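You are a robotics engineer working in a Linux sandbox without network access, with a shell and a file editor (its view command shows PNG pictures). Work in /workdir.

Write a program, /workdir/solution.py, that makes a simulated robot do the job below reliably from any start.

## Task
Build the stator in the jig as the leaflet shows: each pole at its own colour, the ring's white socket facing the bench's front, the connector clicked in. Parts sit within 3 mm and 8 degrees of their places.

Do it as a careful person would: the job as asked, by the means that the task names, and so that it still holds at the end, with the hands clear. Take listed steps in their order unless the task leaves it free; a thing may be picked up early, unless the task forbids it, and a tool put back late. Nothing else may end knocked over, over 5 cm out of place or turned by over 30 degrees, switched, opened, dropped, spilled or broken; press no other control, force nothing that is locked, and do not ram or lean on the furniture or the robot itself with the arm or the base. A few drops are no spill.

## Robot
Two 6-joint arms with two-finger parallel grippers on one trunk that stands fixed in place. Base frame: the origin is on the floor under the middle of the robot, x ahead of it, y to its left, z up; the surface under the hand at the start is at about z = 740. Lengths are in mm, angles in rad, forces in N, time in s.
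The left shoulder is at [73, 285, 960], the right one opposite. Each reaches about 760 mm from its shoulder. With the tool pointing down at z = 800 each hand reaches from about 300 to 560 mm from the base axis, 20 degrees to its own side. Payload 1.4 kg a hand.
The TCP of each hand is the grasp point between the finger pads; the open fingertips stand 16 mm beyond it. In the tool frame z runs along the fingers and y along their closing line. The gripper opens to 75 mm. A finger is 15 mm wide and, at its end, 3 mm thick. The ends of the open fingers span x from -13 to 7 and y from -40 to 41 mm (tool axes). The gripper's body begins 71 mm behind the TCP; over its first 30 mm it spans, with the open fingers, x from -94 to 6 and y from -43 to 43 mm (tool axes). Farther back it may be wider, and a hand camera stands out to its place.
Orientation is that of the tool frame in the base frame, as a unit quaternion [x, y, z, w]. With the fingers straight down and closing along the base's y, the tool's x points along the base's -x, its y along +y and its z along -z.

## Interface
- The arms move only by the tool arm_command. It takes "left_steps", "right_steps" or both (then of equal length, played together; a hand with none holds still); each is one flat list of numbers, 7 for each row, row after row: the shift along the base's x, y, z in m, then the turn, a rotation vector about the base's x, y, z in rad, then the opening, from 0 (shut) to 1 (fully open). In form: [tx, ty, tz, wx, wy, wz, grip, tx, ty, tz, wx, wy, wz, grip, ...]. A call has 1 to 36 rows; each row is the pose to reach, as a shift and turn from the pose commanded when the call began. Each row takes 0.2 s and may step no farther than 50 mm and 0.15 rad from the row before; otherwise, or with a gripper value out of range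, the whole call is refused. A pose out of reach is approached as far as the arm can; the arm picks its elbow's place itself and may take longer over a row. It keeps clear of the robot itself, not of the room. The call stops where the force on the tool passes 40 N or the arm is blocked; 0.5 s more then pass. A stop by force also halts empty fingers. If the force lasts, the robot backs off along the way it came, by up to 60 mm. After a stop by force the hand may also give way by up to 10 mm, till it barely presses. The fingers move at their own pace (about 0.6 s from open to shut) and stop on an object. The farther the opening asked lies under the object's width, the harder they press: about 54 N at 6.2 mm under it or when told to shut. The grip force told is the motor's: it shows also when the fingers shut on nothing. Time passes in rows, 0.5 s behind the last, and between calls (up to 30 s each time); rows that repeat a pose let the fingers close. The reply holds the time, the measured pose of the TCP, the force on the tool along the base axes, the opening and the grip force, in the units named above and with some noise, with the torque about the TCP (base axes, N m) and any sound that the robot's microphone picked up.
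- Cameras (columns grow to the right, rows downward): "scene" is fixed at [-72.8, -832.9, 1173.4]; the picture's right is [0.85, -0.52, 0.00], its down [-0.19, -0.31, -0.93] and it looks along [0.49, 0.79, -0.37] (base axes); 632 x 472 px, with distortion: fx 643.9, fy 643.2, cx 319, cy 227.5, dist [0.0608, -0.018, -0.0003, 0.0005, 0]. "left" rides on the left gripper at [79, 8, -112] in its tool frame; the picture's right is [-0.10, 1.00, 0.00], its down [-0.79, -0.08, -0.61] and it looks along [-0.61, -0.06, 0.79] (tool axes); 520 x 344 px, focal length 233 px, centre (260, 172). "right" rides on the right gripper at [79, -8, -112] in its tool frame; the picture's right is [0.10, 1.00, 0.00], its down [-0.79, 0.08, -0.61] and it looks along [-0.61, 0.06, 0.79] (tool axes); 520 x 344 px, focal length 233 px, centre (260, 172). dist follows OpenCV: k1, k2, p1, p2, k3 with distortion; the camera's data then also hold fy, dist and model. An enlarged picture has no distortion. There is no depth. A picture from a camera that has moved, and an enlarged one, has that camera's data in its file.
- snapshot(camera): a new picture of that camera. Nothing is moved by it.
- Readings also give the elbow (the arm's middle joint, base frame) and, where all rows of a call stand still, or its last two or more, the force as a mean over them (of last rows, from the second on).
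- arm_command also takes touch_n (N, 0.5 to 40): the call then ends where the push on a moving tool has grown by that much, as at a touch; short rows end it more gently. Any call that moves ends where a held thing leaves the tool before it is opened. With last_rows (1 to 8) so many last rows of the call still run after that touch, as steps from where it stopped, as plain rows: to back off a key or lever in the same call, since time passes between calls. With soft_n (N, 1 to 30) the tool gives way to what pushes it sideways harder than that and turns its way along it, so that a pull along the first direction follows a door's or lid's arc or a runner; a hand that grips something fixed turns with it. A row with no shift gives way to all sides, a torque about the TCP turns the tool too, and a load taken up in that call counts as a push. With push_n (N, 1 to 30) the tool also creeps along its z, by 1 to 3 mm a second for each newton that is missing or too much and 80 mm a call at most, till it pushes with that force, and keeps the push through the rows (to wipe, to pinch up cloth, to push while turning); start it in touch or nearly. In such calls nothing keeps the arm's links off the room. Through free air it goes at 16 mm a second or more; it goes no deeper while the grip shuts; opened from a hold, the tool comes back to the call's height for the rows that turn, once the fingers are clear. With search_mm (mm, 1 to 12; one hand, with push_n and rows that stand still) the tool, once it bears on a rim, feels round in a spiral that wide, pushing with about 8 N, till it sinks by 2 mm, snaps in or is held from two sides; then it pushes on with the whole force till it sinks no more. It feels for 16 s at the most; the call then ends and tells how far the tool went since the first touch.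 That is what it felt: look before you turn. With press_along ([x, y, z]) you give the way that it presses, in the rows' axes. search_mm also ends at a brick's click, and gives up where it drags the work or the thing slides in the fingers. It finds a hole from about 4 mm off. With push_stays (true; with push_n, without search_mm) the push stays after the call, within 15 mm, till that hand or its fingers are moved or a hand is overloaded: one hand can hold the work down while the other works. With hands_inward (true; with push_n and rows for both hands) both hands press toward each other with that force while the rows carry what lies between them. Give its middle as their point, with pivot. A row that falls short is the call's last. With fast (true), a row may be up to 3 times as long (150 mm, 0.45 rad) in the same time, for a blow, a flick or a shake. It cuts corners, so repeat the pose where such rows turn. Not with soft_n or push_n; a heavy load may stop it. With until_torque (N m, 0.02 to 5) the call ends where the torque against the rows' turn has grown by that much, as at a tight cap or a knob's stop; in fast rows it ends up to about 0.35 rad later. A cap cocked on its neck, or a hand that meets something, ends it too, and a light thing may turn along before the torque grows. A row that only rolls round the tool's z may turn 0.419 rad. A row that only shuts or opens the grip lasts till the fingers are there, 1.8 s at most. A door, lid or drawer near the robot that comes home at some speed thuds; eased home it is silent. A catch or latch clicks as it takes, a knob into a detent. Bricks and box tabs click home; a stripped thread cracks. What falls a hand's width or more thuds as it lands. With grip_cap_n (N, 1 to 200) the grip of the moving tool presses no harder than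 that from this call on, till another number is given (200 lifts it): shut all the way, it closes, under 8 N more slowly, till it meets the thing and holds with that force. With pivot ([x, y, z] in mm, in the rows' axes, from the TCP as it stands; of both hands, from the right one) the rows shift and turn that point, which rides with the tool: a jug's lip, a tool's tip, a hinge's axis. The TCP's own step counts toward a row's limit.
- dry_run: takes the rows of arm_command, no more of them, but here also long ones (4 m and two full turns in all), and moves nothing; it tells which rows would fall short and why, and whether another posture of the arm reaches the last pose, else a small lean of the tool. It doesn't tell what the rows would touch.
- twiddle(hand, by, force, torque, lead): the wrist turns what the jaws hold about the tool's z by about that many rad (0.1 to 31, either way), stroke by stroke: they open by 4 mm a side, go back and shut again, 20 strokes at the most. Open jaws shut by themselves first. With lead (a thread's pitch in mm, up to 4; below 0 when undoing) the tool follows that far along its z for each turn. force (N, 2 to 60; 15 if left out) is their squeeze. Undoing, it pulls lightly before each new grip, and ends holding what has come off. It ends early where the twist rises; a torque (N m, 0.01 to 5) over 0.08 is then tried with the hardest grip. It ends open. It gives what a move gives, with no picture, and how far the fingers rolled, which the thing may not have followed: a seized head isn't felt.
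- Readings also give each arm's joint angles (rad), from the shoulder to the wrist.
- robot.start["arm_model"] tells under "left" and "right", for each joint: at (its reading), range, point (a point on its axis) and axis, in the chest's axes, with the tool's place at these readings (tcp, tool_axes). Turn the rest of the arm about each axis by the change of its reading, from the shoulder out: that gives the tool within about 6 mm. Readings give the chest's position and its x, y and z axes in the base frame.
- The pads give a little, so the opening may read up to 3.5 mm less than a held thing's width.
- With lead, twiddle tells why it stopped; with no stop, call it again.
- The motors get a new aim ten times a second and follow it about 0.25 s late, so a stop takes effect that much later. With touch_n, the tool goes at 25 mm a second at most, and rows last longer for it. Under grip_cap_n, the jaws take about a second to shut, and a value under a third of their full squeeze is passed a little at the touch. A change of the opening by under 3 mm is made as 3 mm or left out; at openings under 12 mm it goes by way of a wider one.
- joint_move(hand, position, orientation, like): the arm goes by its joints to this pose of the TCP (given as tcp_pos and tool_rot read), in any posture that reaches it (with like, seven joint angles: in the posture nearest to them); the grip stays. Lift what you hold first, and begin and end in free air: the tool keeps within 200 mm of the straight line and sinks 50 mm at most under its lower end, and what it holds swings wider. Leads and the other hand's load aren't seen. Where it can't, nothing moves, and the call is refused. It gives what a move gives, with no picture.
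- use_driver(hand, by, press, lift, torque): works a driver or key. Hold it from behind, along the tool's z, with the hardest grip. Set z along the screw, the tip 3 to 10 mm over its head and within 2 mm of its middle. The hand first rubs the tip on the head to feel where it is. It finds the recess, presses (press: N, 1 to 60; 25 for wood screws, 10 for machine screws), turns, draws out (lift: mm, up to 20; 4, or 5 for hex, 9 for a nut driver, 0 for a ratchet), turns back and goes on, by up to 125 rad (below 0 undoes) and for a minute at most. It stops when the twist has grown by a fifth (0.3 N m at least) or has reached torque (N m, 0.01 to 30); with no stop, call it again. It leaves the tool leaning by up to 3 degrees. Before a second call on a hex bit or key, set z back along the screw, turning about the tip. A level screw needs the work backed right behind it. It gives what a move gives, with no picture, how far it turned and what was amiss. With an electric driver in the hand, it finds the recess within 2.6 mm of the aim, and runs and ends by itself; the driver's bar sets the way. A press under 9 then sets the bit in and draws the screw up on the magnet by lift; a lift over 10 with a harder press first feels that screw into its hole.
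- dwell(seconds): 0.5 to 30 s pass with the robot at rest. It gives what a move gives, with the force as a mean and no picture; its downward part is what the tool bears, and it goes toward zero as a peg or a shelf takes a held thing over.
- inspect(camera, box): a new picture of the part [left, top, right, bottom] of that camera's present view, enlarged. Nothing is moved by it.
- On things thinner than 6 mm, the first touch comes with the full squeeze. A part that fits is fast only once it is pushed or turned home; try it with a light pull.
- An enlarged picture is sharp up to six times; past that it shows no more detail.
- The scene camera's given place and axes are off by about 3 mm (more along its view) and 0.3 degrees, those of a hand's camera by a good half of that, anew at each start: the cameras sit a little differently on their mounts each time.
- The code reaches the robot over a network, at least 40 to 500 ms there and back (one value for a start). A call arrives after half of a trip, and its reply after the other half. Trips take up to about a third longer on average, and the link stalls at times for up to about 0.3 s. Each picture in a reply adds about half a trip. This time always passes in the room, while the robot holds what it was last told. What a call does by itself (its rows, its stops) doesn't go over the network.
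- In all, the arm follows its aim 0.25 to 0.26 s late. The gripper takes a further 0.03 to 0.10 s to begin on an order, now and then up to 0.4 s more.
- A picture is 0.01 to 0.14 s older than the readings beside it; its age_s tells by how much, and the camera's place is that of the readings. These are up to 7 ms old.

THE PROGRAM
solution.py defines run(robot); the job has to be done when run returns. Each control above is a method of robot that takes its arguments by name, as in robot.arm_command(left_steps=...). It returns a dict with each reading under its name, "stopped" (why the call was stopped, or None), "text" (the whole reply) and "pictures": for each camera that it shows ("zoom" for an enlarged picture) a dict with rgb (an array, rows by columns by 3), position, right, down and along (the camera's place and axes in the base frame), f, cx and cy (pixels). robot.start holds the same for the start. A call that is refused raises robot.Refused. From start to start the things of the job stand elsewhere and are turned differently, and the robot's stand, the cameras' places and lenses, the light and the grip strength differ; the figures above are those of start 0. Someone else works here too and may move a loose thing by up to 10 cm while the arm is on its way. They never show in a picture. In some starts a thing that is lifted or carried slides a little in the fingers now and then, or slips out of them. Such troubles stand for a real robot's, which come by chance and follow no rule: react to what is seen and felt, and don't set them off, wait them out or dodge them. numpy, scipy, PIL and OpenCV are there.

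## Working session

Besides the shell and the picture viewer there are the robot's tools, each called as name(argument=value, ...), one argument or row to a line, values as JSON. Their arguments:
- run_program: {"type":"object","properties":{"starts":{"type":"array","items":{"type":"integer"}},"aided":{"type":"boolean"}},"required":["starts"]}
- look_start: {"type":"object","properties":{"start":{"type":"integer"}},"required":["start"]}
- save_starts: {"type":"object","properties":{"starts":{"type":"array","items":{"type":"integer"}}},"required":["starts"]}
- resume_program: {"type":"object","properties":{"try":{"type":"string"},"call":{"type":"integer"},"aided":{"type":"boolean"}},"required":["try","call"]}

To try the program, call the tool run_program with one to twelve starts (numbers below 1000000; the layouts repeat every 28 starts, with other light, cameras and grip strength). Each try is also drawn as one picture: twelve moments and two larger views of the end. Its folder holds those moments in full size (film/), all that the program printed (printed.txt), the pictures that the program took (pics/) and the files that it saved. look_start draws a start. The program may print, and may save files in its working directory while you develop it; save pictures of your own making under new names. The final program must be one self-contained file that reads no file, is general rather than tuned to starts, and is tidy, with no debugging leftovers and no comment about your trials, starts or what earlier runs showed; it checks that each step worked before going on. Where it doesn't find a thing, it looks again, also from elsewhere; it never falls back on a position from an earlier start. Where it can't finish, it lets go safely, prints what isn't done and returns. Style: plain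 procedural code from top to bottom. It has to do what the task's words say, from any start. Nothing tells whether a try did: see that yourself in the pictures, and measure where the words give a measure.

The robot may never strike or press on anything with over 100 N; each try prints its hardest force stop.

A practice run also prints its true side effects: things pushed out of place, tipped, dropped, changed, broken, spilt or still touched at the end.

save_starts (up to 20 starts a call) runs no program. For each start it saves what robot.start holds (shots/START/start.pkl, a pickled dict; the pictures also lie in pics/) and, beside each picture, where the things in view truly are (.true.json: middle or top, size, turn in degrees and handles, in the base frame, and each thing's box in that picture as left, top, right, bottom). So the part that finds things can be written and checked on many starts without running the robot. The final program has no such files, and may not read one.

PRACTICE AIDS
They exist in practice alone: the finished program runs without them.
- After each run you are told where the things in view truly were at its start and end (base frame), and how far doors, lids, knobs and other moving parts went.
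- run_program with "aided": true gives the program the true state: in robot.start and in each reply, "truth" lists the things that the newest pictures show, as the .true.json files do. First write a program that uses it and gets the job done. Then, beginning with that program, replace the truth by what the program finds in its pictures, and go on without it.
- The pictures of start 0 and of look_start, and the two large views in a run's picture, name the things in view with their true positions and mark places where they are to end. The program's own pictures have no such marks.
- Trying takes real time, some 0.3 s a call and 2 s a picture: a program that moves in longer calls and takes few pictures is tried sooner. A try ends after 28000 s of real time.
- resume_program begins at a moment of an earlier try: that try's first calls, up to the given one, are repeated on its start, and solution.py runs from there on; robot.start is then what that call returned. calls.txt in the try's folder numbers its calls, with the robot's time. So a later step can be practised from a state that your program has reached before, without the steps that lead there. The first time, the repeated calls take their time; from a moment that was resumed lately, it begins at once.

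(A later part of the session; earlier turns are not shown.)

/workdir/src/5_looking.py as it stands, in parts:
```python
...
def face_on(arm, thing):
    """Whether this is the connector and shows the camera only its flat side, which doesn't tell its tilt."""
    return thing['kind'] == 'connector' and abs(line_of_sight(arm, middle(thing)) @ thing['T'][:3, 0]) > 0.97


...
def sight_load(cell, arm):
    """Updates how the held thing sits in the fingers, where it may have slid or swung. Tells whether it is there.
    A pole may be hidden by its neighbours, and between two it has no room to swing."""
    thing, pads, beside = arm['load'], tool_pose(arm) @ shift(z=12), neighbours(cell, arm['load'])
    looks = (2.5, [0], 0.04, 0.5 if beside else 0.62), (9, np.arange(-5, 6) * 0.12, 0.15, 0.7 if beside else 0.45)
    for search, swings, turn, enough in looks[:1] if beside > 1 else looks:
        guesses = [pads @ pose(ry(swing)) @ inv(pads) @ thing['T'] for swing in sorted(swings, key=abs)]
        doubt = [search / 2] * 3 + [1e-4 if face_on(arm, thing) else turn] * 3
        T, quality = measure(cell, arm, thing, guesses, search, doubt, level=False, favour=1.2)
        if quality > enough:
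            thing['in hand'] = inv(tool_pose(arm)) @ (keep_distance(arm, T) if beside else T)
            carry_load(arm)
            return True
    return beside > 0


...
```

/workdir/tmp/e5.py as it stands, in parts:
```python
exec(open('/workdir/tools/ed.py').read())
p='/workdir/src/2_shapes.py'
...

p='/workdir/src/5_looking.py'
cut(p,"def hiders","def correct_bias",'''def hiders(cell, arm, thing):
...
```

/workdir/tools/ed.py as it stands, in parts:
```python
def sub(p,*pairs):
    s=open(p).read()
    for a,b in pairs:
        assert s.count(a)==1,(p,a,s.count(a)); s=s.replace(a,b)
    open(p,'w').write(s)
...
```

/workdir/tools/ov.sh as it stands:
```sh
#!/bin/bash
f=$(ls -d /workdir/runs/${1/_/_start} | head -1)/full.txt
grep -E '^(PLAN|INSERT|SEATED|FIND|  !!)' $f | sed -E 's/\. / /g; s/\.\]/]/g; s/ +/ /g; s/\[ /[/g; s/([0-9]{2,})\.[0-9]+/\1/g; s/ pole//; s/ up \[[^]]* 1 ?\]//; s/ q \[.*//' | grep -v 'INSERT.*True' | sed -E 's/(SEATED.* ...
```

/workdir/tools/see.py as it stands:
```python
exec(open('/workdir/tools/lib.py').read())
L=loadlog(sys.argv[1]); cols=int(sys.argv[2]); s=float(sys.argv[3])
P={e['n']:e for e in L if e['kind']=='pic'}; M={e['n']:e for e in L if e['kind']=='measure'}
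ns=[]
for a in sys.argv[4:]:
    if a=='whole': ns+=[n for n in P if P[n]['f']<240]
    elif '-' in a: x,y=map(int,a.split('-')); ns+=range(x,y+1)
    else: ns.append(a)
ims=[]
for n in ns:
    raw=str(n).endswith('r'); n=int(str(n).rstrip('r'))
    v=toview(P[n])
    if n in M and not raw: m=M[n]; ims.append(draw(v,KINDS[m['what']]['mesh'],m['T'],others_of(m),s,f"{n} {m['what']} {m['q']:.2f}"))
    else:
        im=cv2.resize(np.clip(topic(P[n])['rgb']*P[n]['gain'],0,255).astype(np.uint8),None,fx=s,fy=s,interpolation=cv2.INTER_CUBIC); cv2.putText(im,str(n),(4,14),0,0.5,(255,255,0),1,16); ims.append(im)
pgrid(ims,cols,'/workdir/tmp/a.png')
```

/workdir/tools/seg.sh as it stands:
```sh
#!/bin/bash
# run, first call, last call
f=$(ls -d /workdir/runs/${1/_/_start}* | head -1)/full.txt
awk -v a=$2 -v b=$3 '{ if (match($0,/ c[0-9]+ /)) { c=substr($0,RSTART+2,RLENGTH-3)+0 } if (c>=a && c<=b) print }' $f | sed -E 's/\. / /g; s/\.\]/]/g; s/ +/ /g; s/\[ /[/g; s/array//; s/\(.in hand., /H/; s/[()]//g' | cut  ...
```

run_program(
  starts=[34,66,8,4,62,63,68,69],
)

```text
start 34: the program ran to its end; ended at 1264 s after 890 calls; force stops 0; side effects: none; picture: runs/028_start34/film.png
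truly, at the start (base frame, mm): red wound pole middle [440.0, 67.0, 753.0], turned 156.0 degrees; yellow wound pole middle [444.0, 124.0, 753.0], turned 127.0 degrees; blue wound pole middle [503.0, 78.0, 753.0], turned -19.0 degrees; red wound pole middle [503.0, 143.0, 753.0], turned -86.0 degrees; yellow wound pole middle [606.0, 86.0, 753.0], turned -149.0 degrees; blue wound pole middle [584.0, 193.0, 753.0], turned 177.0 degrees; red wound pole middle [587.0, 269.0, 753.0], turned 163.0 degrees; yellow wound pole middle [481.0, 298.0, 753.0], turned -147.0 degrees; blue wound pole middle [546.0, 152.0, 753.0], turned -157.0 degrees; stator shell middle [393.0, 197.0, 751.0], turned -162.0 degrees; bus ring middle [402.0, -163.0, 749.0], turned -40.0 degrees; rotor can middle [414.0, -44.0, 759.0], turned 97.0 degrees; phase connector middle [498.0, -245.0, 744.0], turned -151.0 degrees; nine-pole stator leaflet middle [746.0, 104.0, 873.0], turned -94.0 degrees
truly, at the end (base frame, mm): yellow wound pole middle [541.0, 30.0, 767.0], turned 100.0 degrees; stator shell middle [546.0, 11.0, 773.0], turned -162.0 degrees; bus ring middle [546.0, 10.0, 789.0], turned -90.0 degrees; rotor can middle [545.0, 11.0, 785.0], turned 100.0 degrees; phase connector middle [524.0, 10.0, 803.0], turned 90.0 degrees
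  !! call 876 ['heard: snap']
The stator is built.
wall 1825 cpu 318 calls 890

start 66: the program ran to its end; ended at 1145 s after 884 calls; force stops 0; side effects: none; picture: runs/028_start66/film.png
truly, at the start (base frame, mm): red wound pole middle [424.0, -137.0, 753.0], turned 175.0 degrees; yellow wound pole middle [526.0, -71.0, 753.0], turned -117.0 degrees; blue wound pole middle [545.0, -35.0, 753.0], turned 171.0 degrees; red wound pole middle [367.0, -66.0, 753.0], turned 159.0 degrees; yellow wound pole middle [546.0, 8.0, 753.0], turned -156.0 degrees; blue wound pole middle [400.0, -14.0, 753.0], turned 168.0 degrees; red wound pole middle [647.0, -22.0, 753.0], turned -150.0 degrees; yellow wound pole middle [300.0, 57.0, 753.0], turned 148.0 degrees; blue wound pole middle [418.0, 105.0, 753.0], turned -130.0 degrees; stator shell middle [330.0, -161.0, 751.0], turned -86.0 degrees; bus ring middle [300.0, -253.0, 749.0], turned 28.0 degrees; rotor can middle [430.0, -455.0, 759.0], turned 8.0 degrees; phase connector middle [495.0, -362.0, 744.0], turned -123.0 degrees
truly, at the end (base frame, mm): yellow wound pole middle [513.0, -147.0, 767.0], turned -19.0 degrees; blue wound pole middle [479.0, -127.0, 767.0], turned 140.0 degrees; red wound pole middle [474.0, -140.0, 767.0], turned -180.0 degrees; yellow wound pole middle [479.0, -153.0, 767.0], turned -141.0 degrees; red wound pole middle [505.0, -157.0, 767.0], turned -57.0 degrees; yellow wound pole middle [491.0, -120.0, 767.0], turned 98.0 degrees; blue wound pole middle [492.0, -160.0, 767.0], turned -100.0 degrees; stator shell middle [494.0, -140.0, 773.0], turned -148.0 degrees; bus ring middle [494.0, -140.0, 789.0], turned -91.0 degrees; rotor can middle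 [494.0, -140.0, 785.0], turned 39.0 degrees; phase connector middle [472.0, -140.0, 803.0], turned 91.0 degrees
  !! call 477 ['stopped in row 1 (right hand): the held thing left the tool; the commanded pose is now the measured one']
  !! call 870 ['heard: snap']
The stator is built.
wall 1518 cpu 246 calls 884

start 8: the program ran to its end; ended at 947 s after 731 calls; force stops 0; side effects: none; picture: runs/028_start8/film.png
truly, at the start (base frame, mm): red wound pole middle [358.0, 104.0, 753.0], turned 143.0 degrees; yellow wound pole middle [406.0, 53.0, 753.0], turned -180.0 degrees; blue wound pole middle [470.0, 84.0, 753.0], turned -164.0 degrees; red wound pole middle [439.0, 147.0, 753.0], turned -176.0 degrees; yellow wound pole middle [502.0, 151.0, 753.0], turned -68.0 degrees; blue wound pole middle [296.0, 147.0, 753.0], turned 169.0 degrees; red wound pole middle [546.0, 232.0, 753.0], turned -175.0 degrees; yellow wound pole middle [400.0, 106.0, 753.0], turned -177.0 degrees; blue wound pole middle [516.0, 193.0, 753.0], turned -5.0 degrees; stator shell middle [306.0, 0.0, 751.0], turned 131.0 degrees; bus ring middle [296.0, -266.0, 749.0], turned -65.0 degrees; rotor can middle [414.0, -181.0, 759.0], turned 35.0 degrees; nine-pole stator leaflet middle [704.0, -33.0, 873.0], turned -107.0 degrees
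truly, at the end (base frame, mm): red wound pole middle [424.0, -40.0, 767.0], turned 180.0 degrees; yellow wound pole middle [441.0, -20.0, 767.0], turned 99.0 degrees; blue wound pole middle [441.0, -60.0, 767.0], turned -101.0 degrees; red wound pole middle [455.0, -58.0, 767.0], turned -59.0 degrees; yellow wound pole middle [463.0, -47.0, 767.0], turned -19.0 degrees; blue wound pole middle [429.0, -27.0, 767.0], turned 140.0 degrees; yellow wound pole middle [429.0, -53.0, 767.0], turned -140.0 degrees; blue wound pole middle [463.0, -33.0, 767.0], turned 20.0 degrees; stator shell middle [444.0, -40.0, 773.0], turned 72.0 degrees; bus ring middle [444.0, -40.0, 789.0], turned -89.0 degrees; rotor can middle [445.0, -40.0, 785.0], turned -170.0 degrees; phase connector middle [422.0, -40.0, 803.0], turned -88.0 degrees
  !! call 718 ['heard: snap']
The stator is built.
wall 1263 cpu 167 calls 731

start 4: the program ran to its end; ended at 945 s after 723 calls; force stops 0; side effects: none; picture: runs/028_start4/film.png
truly, at the start (base frame, mm): red wound pole middle [284.0, 112.0, 753.0], turned 140.0 degrees; yellow wound pole middle [442.0, 96.0, 753.0], turned -148.0 degrees; blue wound pole middle [517.0, 138.0, 753.0], turned 175.0 degrees; red wound pole middle [481.0, 99.0, 753.0], turned 109.0 degrees; yellow wound pole middle [574.0, 124.0, 753.0], turned 160.0 degrees; blue wound pole middle [426.0, 147.0, 753.0], turned -141.0 degrees; red wound pole middle [479.0, 148.0, 753.0], turned 119.0 degrees; yellow wound pole middle [345.0, 131.0, 753.0], turned -160.0 degrees; blue wound pole middle [385.0, 160.0, 753.0], turned -131.0 degrees; stator shell middle [327.0, -122.0, 751.0], turned -51.0 degrees; bus ring middle [406.0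, -275.0, 749.0], turned -92.0 degrees; rotor can middle [545.0, 26.0, 759.0], turned -109.0 degrees; phase connector middle [495.0, -225.0, 754.0], turned -90.0 degrees
truly, at the end (base frame, mm): yellow wound pole middle [441.0, 30.0, 767.0], turned 99.0 degrees; yellow wound pole middle [429.0, -4.0, 767.0], turned -141.0 degrees; stator shell middle [444.0, 10.0, 773.0], turned -110.0 degrees; bus ring middle [444.0, 10.0, 789.0], turned -90.0 degrees; rotor can middle [444.0, 10.0, 785.0], turned -109.0 degrees; phase connector middle [422.0, 10.0, 803.0], turned -90.0 degrees
  !! call 241 ['stopped in row 7 (left hand): the held thing left the tool; the commanded pose is now the measured one']
  !! call 710 ['heard: snap']
The stator is built.
wall 1245 cpu 163 calls 723

start 62: the program ran to its end; ended at 1251 s after 855 calls; force stops 0; side effects: none; picture: runs/028_start62/film.png
truly, at the start (base frame, mm): red wound pole middle [440.0, 67.0, 753.0], turned 156.0 degrees; yellow wound pole middle [444.0, 124.0, 753.0], turned 127.0 degrees; blue wound pole middle [503.0, 78.0, 753.0], turned -19.0 degrees; red wound pole middle [503.0, 143.0, 753.0], turned -86.0 degrees; yellow wound pole middle [606.0, 86.0, 753.0], turned -149.0 degrees; blue wound pole middle [584.0, 193.0, 753.0], turned 177.0 degrees; red wound pole middle [587.0, 269.0, 753.0], turned 163.0 degrees; yellow wound pole middle [481.0, 298.0, 753.0], turned -147.0 degrees; blue wound pole middle [546.0, 152.0, 753.0], turned -157.0 degrees; stator shell middle [393.0, 197.0, 751.0], turned -162.0 degrees; bus ring middle [403.0, -163.0, 749.0], turned -40.0 degrees; rotor can middle [414.0, -44.0, 759.0], turned 97.0 degrees; phase connector middle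 [498.0, -245.0, 744.0], turned -151.0 degrees
truly, at the end (base frame, mm): yellow wound pole middle [529.0, -3.0, 767.0], turned -140.0 degrees; stator shell middle [544.0, 10.0, 773.0], turned -162.0 degrees; bus ring middle [544.0, 11.0, 789.0], turned -89.0 degrees; rotor can middle [545.0, 11.0, 785.0], turned 100.0 degrees; phase connector middle [523.0, 10.0, 803.0], turned 90.0 degrees
  !! call 378 ['stopped in row 6 (left hand): the held thing left the tool; the commanded pose is now the measured one']
  !! call 842 ['heard: snap']
The stator is built.
wall 1618 cpu 312 calls 855

start 63: the program ran to its end; ended at 1000 s after 720 calls; force stops 0; side effects: none; picture: runs/028_start63/film.png
truly, at the start (base frame, mm): red wound pole middle [444.0, 69.0, 753.0], turned -177.0 degrees; yellow wound pole middle [396.0, 64.0, 753.0], turned 102.0 degrees; blue wound pole middle [632.0, 139.0, 753.0], turned 171.0 degrees; red wound pole middle [583.0, 85.0, 753.0], turned 163.0 degrees; yellow wound pole middle [474.0, 140.0, 753.0], turned 110.0 degrees; blue wound pole middle [444.0, 181.0, 753.0], turned 127.0 degrees; red wound pole middle [567.0, 185.0, 753.0], turned 41.0 degrees; yellow wound pole middle [513.0, 184.0, 753.0], turned 177.0 degrees; blue wound pole middle [565.0, 281.0, 753.0], turned -174.0 degrees; stator shell middle [528.0, -129.0, 751.0], turned 26.0 degrees; bus ring middle [427.0, -273.0, 749.0], turned -74.0 degrees; rotor can middle [578.0, 21.0, 759.0], turned -178.0 degrees; phase connector middle [545.0, -225.0, 754.0], turned -90.0 degrees
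truly, at the end (base frame, mm): yellow wound pole middle [479.0, -3.0, 767.0], turned -140.0 degrees; stator shell middle [494.0, 10.0, 773.0], turned 27.0 degrees; bus ring middle [494.0, 10.0, 789.0], turned -92.0 degrees; rotor can middle [495.0, 10.0, 785.0], turned 178.0 degrees; phase connector middle [472.0, 11.0, 803.0], turned -90.0 degrees
  !! call 707 ['heard: snap']
The stator is built.
wall 1293 cpu 170 calls 720

start 68: the program ran to its end; ended at 1010 s after 712 calls; force stops 0; side effects: none; picture: runs/028_start68/film.png
truly, at the start (base frame, mm): red wound pole middle [399.0, 80.0, 753.0], turned 34.0 degrees; yellow wound pole middle [553.0, 35.0, 753.0], turned -177.0 degrees; blue wound pole middle [503.0, 70.0, 753.0], turned -161.0 degrees; red wound pole middle [502.0, 150.0, 753.0], turned -141.0 degrees; yellow wound pole middle [585.0, 119.0, 753.0], turned -155.0 degrees; blue wound pole middle [414.0, 36.0, 753.0], turned -160.0 degrees; red wound pole middle [622.0, 85.0, 753.0], turned -101.0 degrees; yellow wound pole middle [389.0, 199.0, 753.0], turned -149.0 degrees; blue wound pole middle [486.0, 224.0, 753.0], turned -132.0 degrees; stator shell middle [233.0, -200.0, 751.0], turned 4.0 degrees; bus ring middle [408.0, -227.0, 749.0], turned -61.0 degrees; rotor can middle [541.0, -111.0, 759.0], turned -80.0 degrees; phase connector middle [529.0, -299.0, 747.0], turned -116.0 degrees
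truly, at the end (base frame, mm): red wound pole middle [505.0, -23.0, 767.0], turned 59.0 degrees; yellow wound pole middle [491.0, -20.0, 767.0], turned 99.0 degrees; blue wound pole middle [513.0, -34.0, 767.0], turned 21.0 degrees; red wound pole middle [474.0, -39.0, 767.0], turned 180.0 degrees; yellow wound pole middle [514.0, -47.0, 767.0], turned -19.0 degrees; blue wound pole middle [480.0, -27.0, 767.0], turned 140.0 degrees; red wound pole middle [505.0, -58.0, 767.0], turned -59.0 degrees; yellow wound pole middle [479.0, -54.0, 767.0], turned -140.0 degrees; blue wound pole middle [491.0, -61.0, 767.0], turned -100.0 degrees; stator shell middle [494.0, -41.0, 773.0], turned -119.0 degrees; bus ring middle [494.0, -41.0, 789.0], turned -89.0 degrees; rotor can middle [494.0, -41.0, 785.0], turned -79.0 degrees; phase connector middle [472.0, -42.0, 803.0], turned 89.0 degrees
  !! call 699 ['heard: snap']
The stator is built.
wall 1248 cpu 162 calls 712

start 69: the program ran to its end; ended at 1244 s after 767 calls; force stops 0; side effects: none; picture: runs/028_start69/film.png
truly, at the start (base frame, mm): red wound pole middle [403.0, 4.0, 753.0], turned 176.0 degrees; yellow wound pole middle [624.0, 27.0, 753.0], turned -63.0 degrees; blue wound pole middle [520.0, 60.0, 753.0], turned -158.0 degrees; red wound pole middle [595.0, 101.0, 753.0], turned -167.0 degrees; yellow wound pole middle [490.0, 154.0, 753.0], turned -162.0 degrees; blue wound pole middle [528.0, 123.0, 753.0], turned -49.0 degrees; red wound pole middle [484.0, 253.0, 753.0], turned -176.0 degrees; yellow wound pole middle [351.0, 130.0, 753.0], turned 122.0 degrees; blue wound pole middle [497.0, 211.0, 753.0], turned -179.0 degrees; stator shell middle [490.0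, -158.0, 751.0], turned -19.0 degrees; bus ring middle [421.0, -253.0, 749.0], turned -26.0 degrees; rotor can middle [314.0, -75.0, 759.0], turned 58.0 degrees; phase connector middle [532.0, -308.0, 744.0], turned -97.0 degrees
truly, at the end (base frame, mm): red wound pole middle [474.0, -40.0, 767.0], turned 180.0 degrees; yellow wound pole middle [514.0, -47.0, 767.0], turned -18.0 degrees; blue wound pole middle [492.0, -61.0, 767.0], turned -99.0 degrees; red wound pole middle [505.0, -58.0, 767.0], turned -59.0 degrees; yellow wound pole middle [479.0, -54.0, 767.0], turned -140.0 degrees; blue wound pole middle [479.0, -27.0, 767.0], turned 140.0 degrees; red wound pole middle [504.0, -23.0, 767.0], turned 60.0 degrees; yellow wound pole middle [491.0, -21.0, 767.0], turned 100.0 degrees; blue wound pole middle [513.0, -34.0, 767.0], turned 21.0 degrees; stator shell middle [493.0, -41.0, 773.0], turned -17.0 degrees; bus ring middle [493.0, -40.0, 789.0], turned -88.0 degrees; rotor can middle [494.0, -40.0, 785.0], turned 32.0 degrees; phase connector middle [472.0, -41.0, 803.0], turned 91.0 degrees
  !! call 754 ['heard: snap']
The stator is built.
wall 1513 cpu 214 calls 767
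```

```bash
cd /workdir && mkdir -p tmp/src_v7 && cp src/*.py tmp/src_v7/; for s in 34 66 8 4 62 63 68 69; do echo "== $s"; tools/ov.sh 028_$s 120 | sed 's/; the commanded.*//' | grep -B1 -E "False|again|left the" | grep -v -E '^--|SEATED.*True|surveyed'; done; python3 tools/depths.py 028 | sed 's/np.float64//g'
```

```text
== 34
FIND c381 again blue [530 146 751]
PLAN c683 connector [482 -249 743] up [1 0 0.02] right seat [506 4.02 794] effort 5.62 z [0.28 -0.5 -0.82] [0.82 0.02 -0
INSERT c811 False
== 66
FIND c378 again blue [401 11 751]
PLAN c465 blue [549 -11 752] right seat [483 -103 754 ] effort 3.2 z [0.08 0.49 -0.87] [0.32 0.38 -0.87]
 !! call 477 ['stopped in row 1 (right hand): the held thing left the tool
FIND c491 again blue [548 -14 750]
== 8
PLAN c322 blue [293 154 753] right seat [428 -18 754 ] effort 1.78 z [0.08 0.41 -0.91] [0.27 0.32 -0.91]
INSERT c397 False
FIND c458 again blue [330 -142 752]
== 4
PLAN c230 yellow [447 102 752] left bench* [384 100 740] effort 3.61 z [0 0 -1] [0 0 -1]
 !! call 241 ['stopped in row 7 (left hand): the held thing left the tool
FIND c254 again yellow [438 105 799]
== 62
PLAN c122 red [488 136 752] left seat [510 4.17 754 ] effort 3.7 z [0.5 0.03 -0.87] [-0 -0.5 -0.87]
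SEATED c167 red False released at [0.62 2.18 -1.14 0.04 0.26 -0.16] now [0.63 2.55 -1.71 0.41 0.13 -0.34]
PLAN c366 blue [531 145 752] left seat [526 -15 754 ] effort 3.22 z [0.19 -0.46 -0.87] [0.49 -0.09 -0.87]
 !! call 378 ['stopped in row 6 (left hand): the held thing left the tool
FIND c406 again blue [488 71 752]
== 63
FIND c134 again red [575 191 751 ]
== 68
== 69
FIND c142 again red [478 246 750]
yel -7 7 6.0>0.8 7.1>1.9
yel 17 22 6.6>3.6 6.7>-0.1 6.8>-1.2 7.3>-1.4
yel 22 27 6.3>-1.4 6.3>1.9 6.6>1.1 6.8>5.8 7.0>0.1 7.0>-0.9 7.1>1.3 7.1>1.8 7.4>0.4 7.6>3.9
yel 27 33 6.8>0.8 7.1>1.6 7.3>1.6 7.6>2.6 7.8>2.2
yel 33 60 6.9>2.4 7.8>0.4 8.0>2.4
blu 17 22 7.0>3.0
blu 22 27 5.9>1.4 6.2>1.1 6.3>4.6 6.3>1.8 6.4>1.0 6.4>1.9 6.5>2.3 6.6>1.7 6.7>2.6 6.8>1.9 6.9>-0.8
blu 27 33 5.9>0.2 6.1>1.3 6.5>1.6 6.6>1.5 6.8>2.0 6.9>1.3 7.1>2.5 7.1>1.8
blu 33 60 5.7>2.5 7.1>1.4 7.3>2.3 7.8>-0.4
slides [('02834', 494, (15.0), (16.5), 1)]
single [('0284', 230, 'yel', (9.7), 1), ('0288', 493, 'blu', (12.7), -28)]
```

```bash
cd /workdir && tools/seg.sh 028_34 690 812 120 | grep -E '^ (at|dip|move)' | awk '/^ at/{printf "%s(%.1f,%.1f,%.1f)", $2, substr($3,2),$4,$5; printf " "} /^ dip/{printf "\nDIP "} /^ move/{printf "M "}'; echo; echo; tools/seg.sh 028_8 330 398 120 | grep -E '^ (at|dip|move)' | awk '/^ at/{printf "%s(%.1f,%.1f,%.1f)", $2, substr($3,2),$4,$5; printf " "} /^ dip/{printf "\nDIP "} /^ move/{printf "M "}'; echo; tools/seg.sh 028_66 466 479 130 | sed 's/; the commanded.*//'; tools/seg.sh 028_62 367 381 130 | sed 's/; the commanded.*//'
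```

```text
M M M #405(0.2,-0.0,25.7) M #408(1.0,-0.3,11.3) #411(-0.8,-1.6,8.6) #414(0.1,-1.0,7.1) #417(-0.7,-1.6,7.8) #420(-0.8,-0.7,7.8) 
DIP #423(0.7,0.3,1.6) M #426(0.3,-0.8,2.2) M #429(0.5,-0.3,2.1) #433(-3.0,-0.9,6.3) M #436(-8.0,0.1,9.5) #439(-8.1,0.1,9.5) #442(-8.1,0.0,9.5) #445(-8.1,-0.0,9.6) #448(-8.1,-0.1,9.6) #451(-8.3,-0.1,9.6) #454(-8.2,-0.2,9.6) #457(-8.2,-0.2,9.6) #460(-8.2,-0.2,9.6) #463(-8.2,-0.3,9.6) #466(-8.0,-0.4,9.6) #469(-8.1,-0.4,9.6) #472(-8.2,-0.4,9.6) #475(-8.2,-0.5,9.6) #478(-8.2,-0.5,9.6) #481(-8.2,-0.5,9.6) #484(-8.0,-0.6,9.6) #487(-8.1,-0.6,9.6) #490(-8.1,-0.6,9.6) 

M M #207(5.8,1.2,36.4) M #209(5.6,0.1,14.0) #211(0.3,-1.2,9.5) 
DIP #213(0.3,-1.1,5.4) M #215(0.8,-1.2,5.0) #217(0.0,-0.9,7.1) 
DIP #219(-0.0,-1.2,5.5) M #221(0.1,-1.1,5.3) #223(-0.0,-0.9,6.9) #225(-0.1,-1.1,7.4) #227(0.2,-0.2,7.5) 
DIP #229(-0.1,-1.0,6.0) M #231(-0.1,-1.5,5.6) #233(0.2,-1.8,7.3) #235(0.2,-1.5,7.8) 
DIP #237(0.3,-1.3,5.3) M #239(0.5,-1.2,5.0) #241(-0.3,-0.8,6.9) 
DIP #243(-0.3,-1.1,5.3) M #245(-0.2,-1.0,5.2) M 
 move c466 t=573.5 right rows 26 to [547.78 -16.24 807.25] err [1 -1 -1 4 2 -0] [-0.64 0.14 0.39] gap 28.3
 #287 blue pole q=0.92 [-0.72 -1.88 -2.31 0.43 0.16 0.09] 
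 move c468 t=575.9 right rows 5 to [546.19 -21.19 781.43] err [-2 5 2 5 5 1] [-1.53 -2.6 -3.43] gap 28.3
 #288 blue pole q=0.92 [0.47 -0.78 0.77 -0.06 -0.09 0.09] 
 tap c470 miss [-2.28 -1.7 -4.24 0.51 -0.57 -0.33] want [0 -7 0 -5 -5 -4] got [-1 -7 2 -9 -3 -5] gap 28.3
 #289 blue pole q=0.93 [-0.26 -1.05 -0.95 -0.13 0.11 -0.06] 
 move c472 t=579.4 right rows 4 to [547.72 -20.66 774.1 ] err [-0 -3 2 1 0 -0] [-0.23 -0.37 0.9 ] gap 28.3
 #290 blue pole q=0.93 [-0.21 -0.19 -0.27 -0.04 0.01 0.08] 
 tap c474 miss [-0.2 0.01 1.17 -0.01 0.02 -0.1 ] want [6 0 0 0 19 0] got [7 0 -2 2 19 0] gap 28.3
 #291 blue pole q=0.93 [-0.26 0.82 0.55 0.05 0 -0.02] 
 !! call 477 ['stopped in row 1 right hand: the held thing left the tool
 move c479 t=586.6 right rows 5 to [547.41 -20.48 793.64] err [0 5 0 -3 -0 0] [-0.31 -0.15 -2.71] gap 21.0
 #292 blue pole q=0.13 [6.33 -1.69 -7.28 -0.05 0.04 -9.45] 
 move c367 t=562.6 right rows 25 to [201.25 -450.17 1000.94] err [2 -4 -5 4 -4 0] [0.63 0.86 2.02] gap 21.3
 move c368 t=568.2 left rows 23 to [529.87 153.18 807.7 ] err [4 -1 -3 7 -3 2] [0.46 2.37 0.84] gap 27.4
 #221 blue pole q=0.88 [-0.03 1.21 -0.64 0.07 0.92 -0.04] 
 move c370 t=570.8 left rows 5 to [531.03 152.91 786.63] err [1 -1 0 -4 -3 -1] [1.18 0.99 0.29] gap 27.4
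 #222 blue pole q=0.88 [0.5 -0.5 -0.49 0.2 0.16 -0.33] 
 move c372 t=572.9 left rows 4 to [529.65 153.49 774.17] err [3 -1 2 5 -2 3] [-0.82 2.19 -0.21] gap 27.4
 #223 blue pole q=0.85 [-0.95 0 -0.56 0.09 0.25 -0.13] 
 tap c374 miss [-2.11 -0.83 0.32 0.1 -0.09 0.17] want [-6 0 0 -2 -6 0] got [-7 0 0 -5 -5 0] gap 27.4
 #224 blue pole q=0.87 [-0.12 -0.06 -0.02 0.06 0.04 -0.13] 
 !! call 378 ['stopped in row 6 left hand: the held thing left the tool
 move c378 t=578.6 left rows 4 to [529.43 150.5 784.21] err [-0 10 -12 12 0 -0] [-0.48 0.11 -2.09] gap 0.0
 move c380 t=582.9 left rows 5 to [527.66 150.92 803.63] err [-0 5 1 2 0 0] [-1.77 0.42 -3.08] gap 21.1
 #225 blue pole q=0.84 [-1.52 0.24 -8.93 -0.53 -0.14 -0.39] 
```

```bash
cd /workdir && python3 tools/see.py 028_34 3 1.0 421 427 440; cp tmp/a.png tmp/b.png; python3 tools/see.py 028_8 3 1.0 210 212 214; python3 -c "
import cv2,numpy as np
cv2.imwrite('tmp/a.png',np.vstack([cv2.imread('tmp/b.png'),cv2.imread('tmp/a.png')]))"; grep -A22 '#421 conn' runs/028_start34/full.txt | grep -v 'jig q' | sed -E 's/\. / /g; s/\.\]/]/g; s/ +/ /g; s/\[ /[/g; s/array//; s/\(.in hand., /H/; s/[()]//g' | cut -c1-130
```

```text
 #421 connector q=0.73 [-0.08 -0 -0 -0 -0 0 ] H[7.81, -0.02, 24.2 ]
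 #423 ring q=0.39 [0.05 -0.03 -0.08 -0.02 0.08 0.58] 
 at #423 [0.69 0.26 1.55 0.64 -0.03 -0.22] 
 move c723 t=1092.1 right rows 4 to [495.53 4.61 815.44] err [-0 -4 -10 10 6 -1] [1.85 0.37 4.26] gap 16.3
 #424 connector q=0.70 [-0.36 -0.02 -0.02 -0 0 -0 ] H[8.03, -0.04, 23.91]
 #426 ring q=0.44 [1.72 0.41 -0.16 0 0.09 -0.26] 
 at #426 [0.31 -0.76 2.24 -0.04 0.5 0.1 ] 
 move c727 t=1095.1 right rows 4 to [495.6 5.91 815.83] err [3 -11 4 -3 4 -2] [-0.2 1.06 4.74] gap 16.3
 #427 connector q=0.73 [0.11 0.01 0.01 -0 -0 -0 ] H[7.95, -0.03, 24 ]
 #429 ring q=0.43 [0.49 0.17 0 -0.02 0.03 -1.19] 
 at #429 [0.51 -0.3 2.13 -0.11 0.56 1.29] 
 tap c731 miss [-1.88 -0.45 3.19 -0.11 -0.31 -1.29] want [0 -3 0 -6 8 10] got [-3 -6 0 -7 1 7] gap 16.3
 #430 connector q=0.59 [-0.24 -0.02 -0.02 -0 0 -0 ] H[8.1 , -0.05, 23.81]
 #431 connector q=0.67 [0.83 -0.03 0.6 0.02 -6.87 -0.09] H[7 , -0.05, 24.36]
 #433 ring q=0.46 [-0.14 -0.04 0.23 0.01 -0.02 0.96] 
 at #433 [-2.98 -0.94 6.33 -0.89 8.02 -0.2 ] 
 move c736 t=1101.1 right rows 5 to [503.29 6.16 824.63] err [-3 -2 -1 -17 6 -2] [4.35 0.35 3.85] gap 16.3
 #434 connector q=0.75 [-0.31 -0.01 0.06 -0 0 0 ] H[7.15, -0.06, 24.08]
```

View /workdir/tmp/a.png

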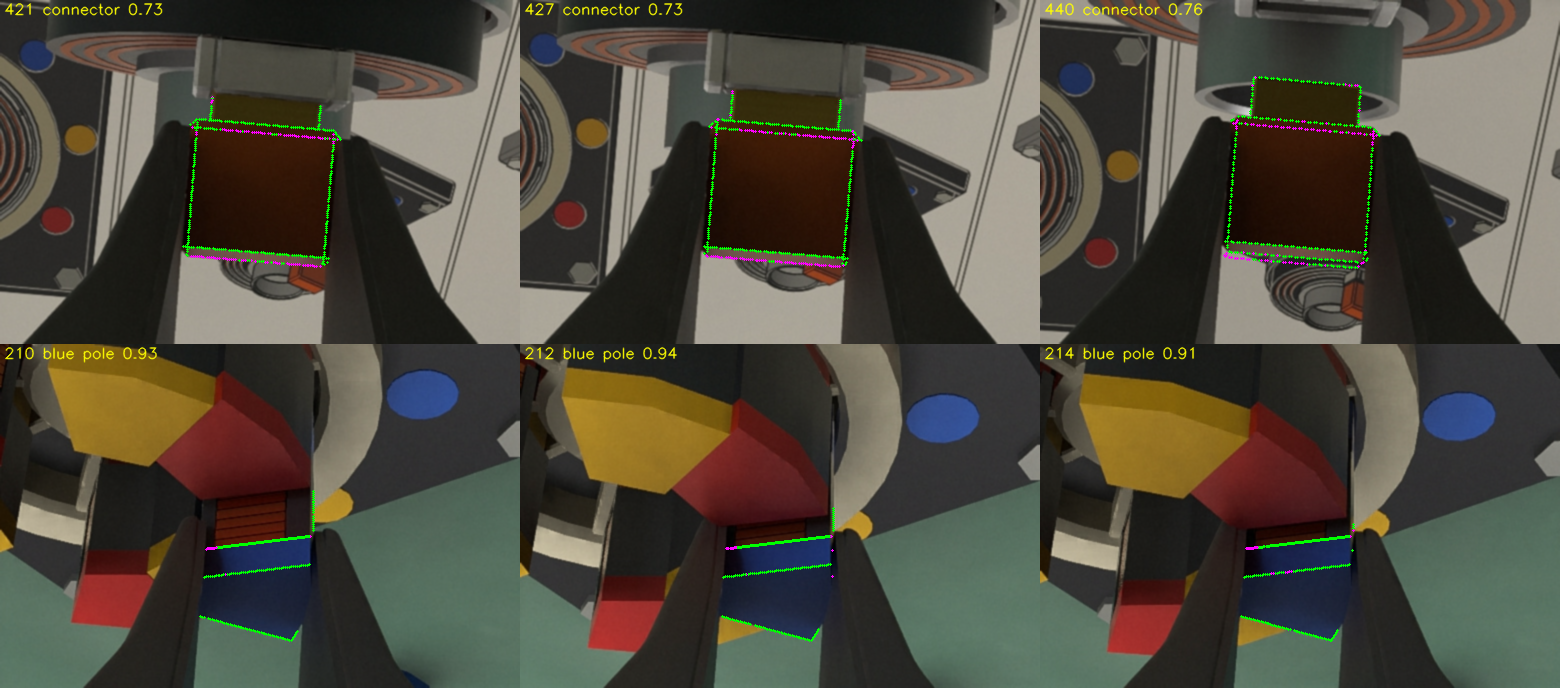

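```bash
cd /workdir && python3 - <<'E'
exec(open('tools/ed.py').read())
sub('src/5_looking.py',("""    looks = (2.5, [0], 0.04, 0.5 if beside else 0.62), (9, np.arange(-5, 6) * 0.12, 0.15, 0.7 if beside else 0.45)
""","""    looks = [(2.5, [0], 0.04, 0.5 if beside or face_on(arm, thing) else 0.62),
             (9, np.arange(-5, 6) * 0.12, 0.15, 0.7 if beside else 0.45)]
"""))
E
for x in "34 381" "66 378" "8 458" "62 406" "63 134" "69 142"; do set -- $x; echo "== $x"; awk -v c="FIND c$2 again" '/^PLAN/{buf=""} /pole q=|!!/{if(n++<99 && $0 !~ /SEATED/) buf=buf $0 "\n"} index($0,c){printf "%s", buf; getline_next=1} /^FIND.*found/{if(getline_next){print; exit}}' runs/028_start$1/full.txt | sed -E 's/ +/ /g' | (head -3; tail -1) | cut -c1-110; done; grep -h "FIND.*found" runs/028_*/full.txt | sed -E 's/ +/ /g'
```

```text
== 34 381
FIND c386 found [547.33 241.92 745.52] [ 0.34 0.94 -0. ]
== 66 378
 #223 blue pole q=0.94 [-3.23 2.36 -0.12 0.68 0.67 0.42] 
 #224 blue pole q=0.93 [-1.64 1.18 -1.04 -0.11 -0.01 -0.02] 
 #225 blue pole q=0.92 [ 1.13 -1.11 0.16 0.01 -0.12 -0.27] 
== 8 458
FIND c461 found [ 373.96 -215.17 746.53] [-0.99 0.17 0. ]
== 62 406
FIND c411 found [539.73 115.15 746.2 ] [0.35 0.94 0. ]
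== 63 134
 #88 red pole q=0.01 [-0.94 0.17 -0.1 -0.12 0.1 -0.35] 
 #89 red pole q=0.01 [-0.38 0.48 -0.06 -0. -0. -0.5 ] 
 #93 red pole q=0.99 [-0.55 0.52 -0.56 0.17 0.18 -0.5 ] 
== 69 142
 #96 red pole q=0.00 [ 0.29 0.01 0. -0. 0. 0. ] 
 #97 red pole q=0.00 [-0.2 -0.06 -0.01 0. -0. 0. ] 
 #102 red pole q=0.95 [ 0.14 -0.21 -0.68 0.03 0.2 0.48] 
FIND c386 found [547.33 241.92 745.52] [ 0.34 0.94 -0. ]
FIND c259 found [463.65 115.87 747.44] [ 1. 0. -0.]
FIND c411 found [539.73 115.15 746.2 ] [0.35 0.94 0. ]
FIND c139 found [524.16 159.87 753.02] [-0. -0. 1.]
FIND c383 found [414.26 28.93 746.18] [ 0.34 0.94 -0. ]
FIND c495 found [558.9 9.02 744.28] [ 0.34 0.94 -0. ]
FIND c151 found [394.55 293.26 747.62] [-0.99 -0.16 -0. ]
FIND c461 found [ 373.96 -215.17 746.53] [-0.99 0.17 0. ]
```

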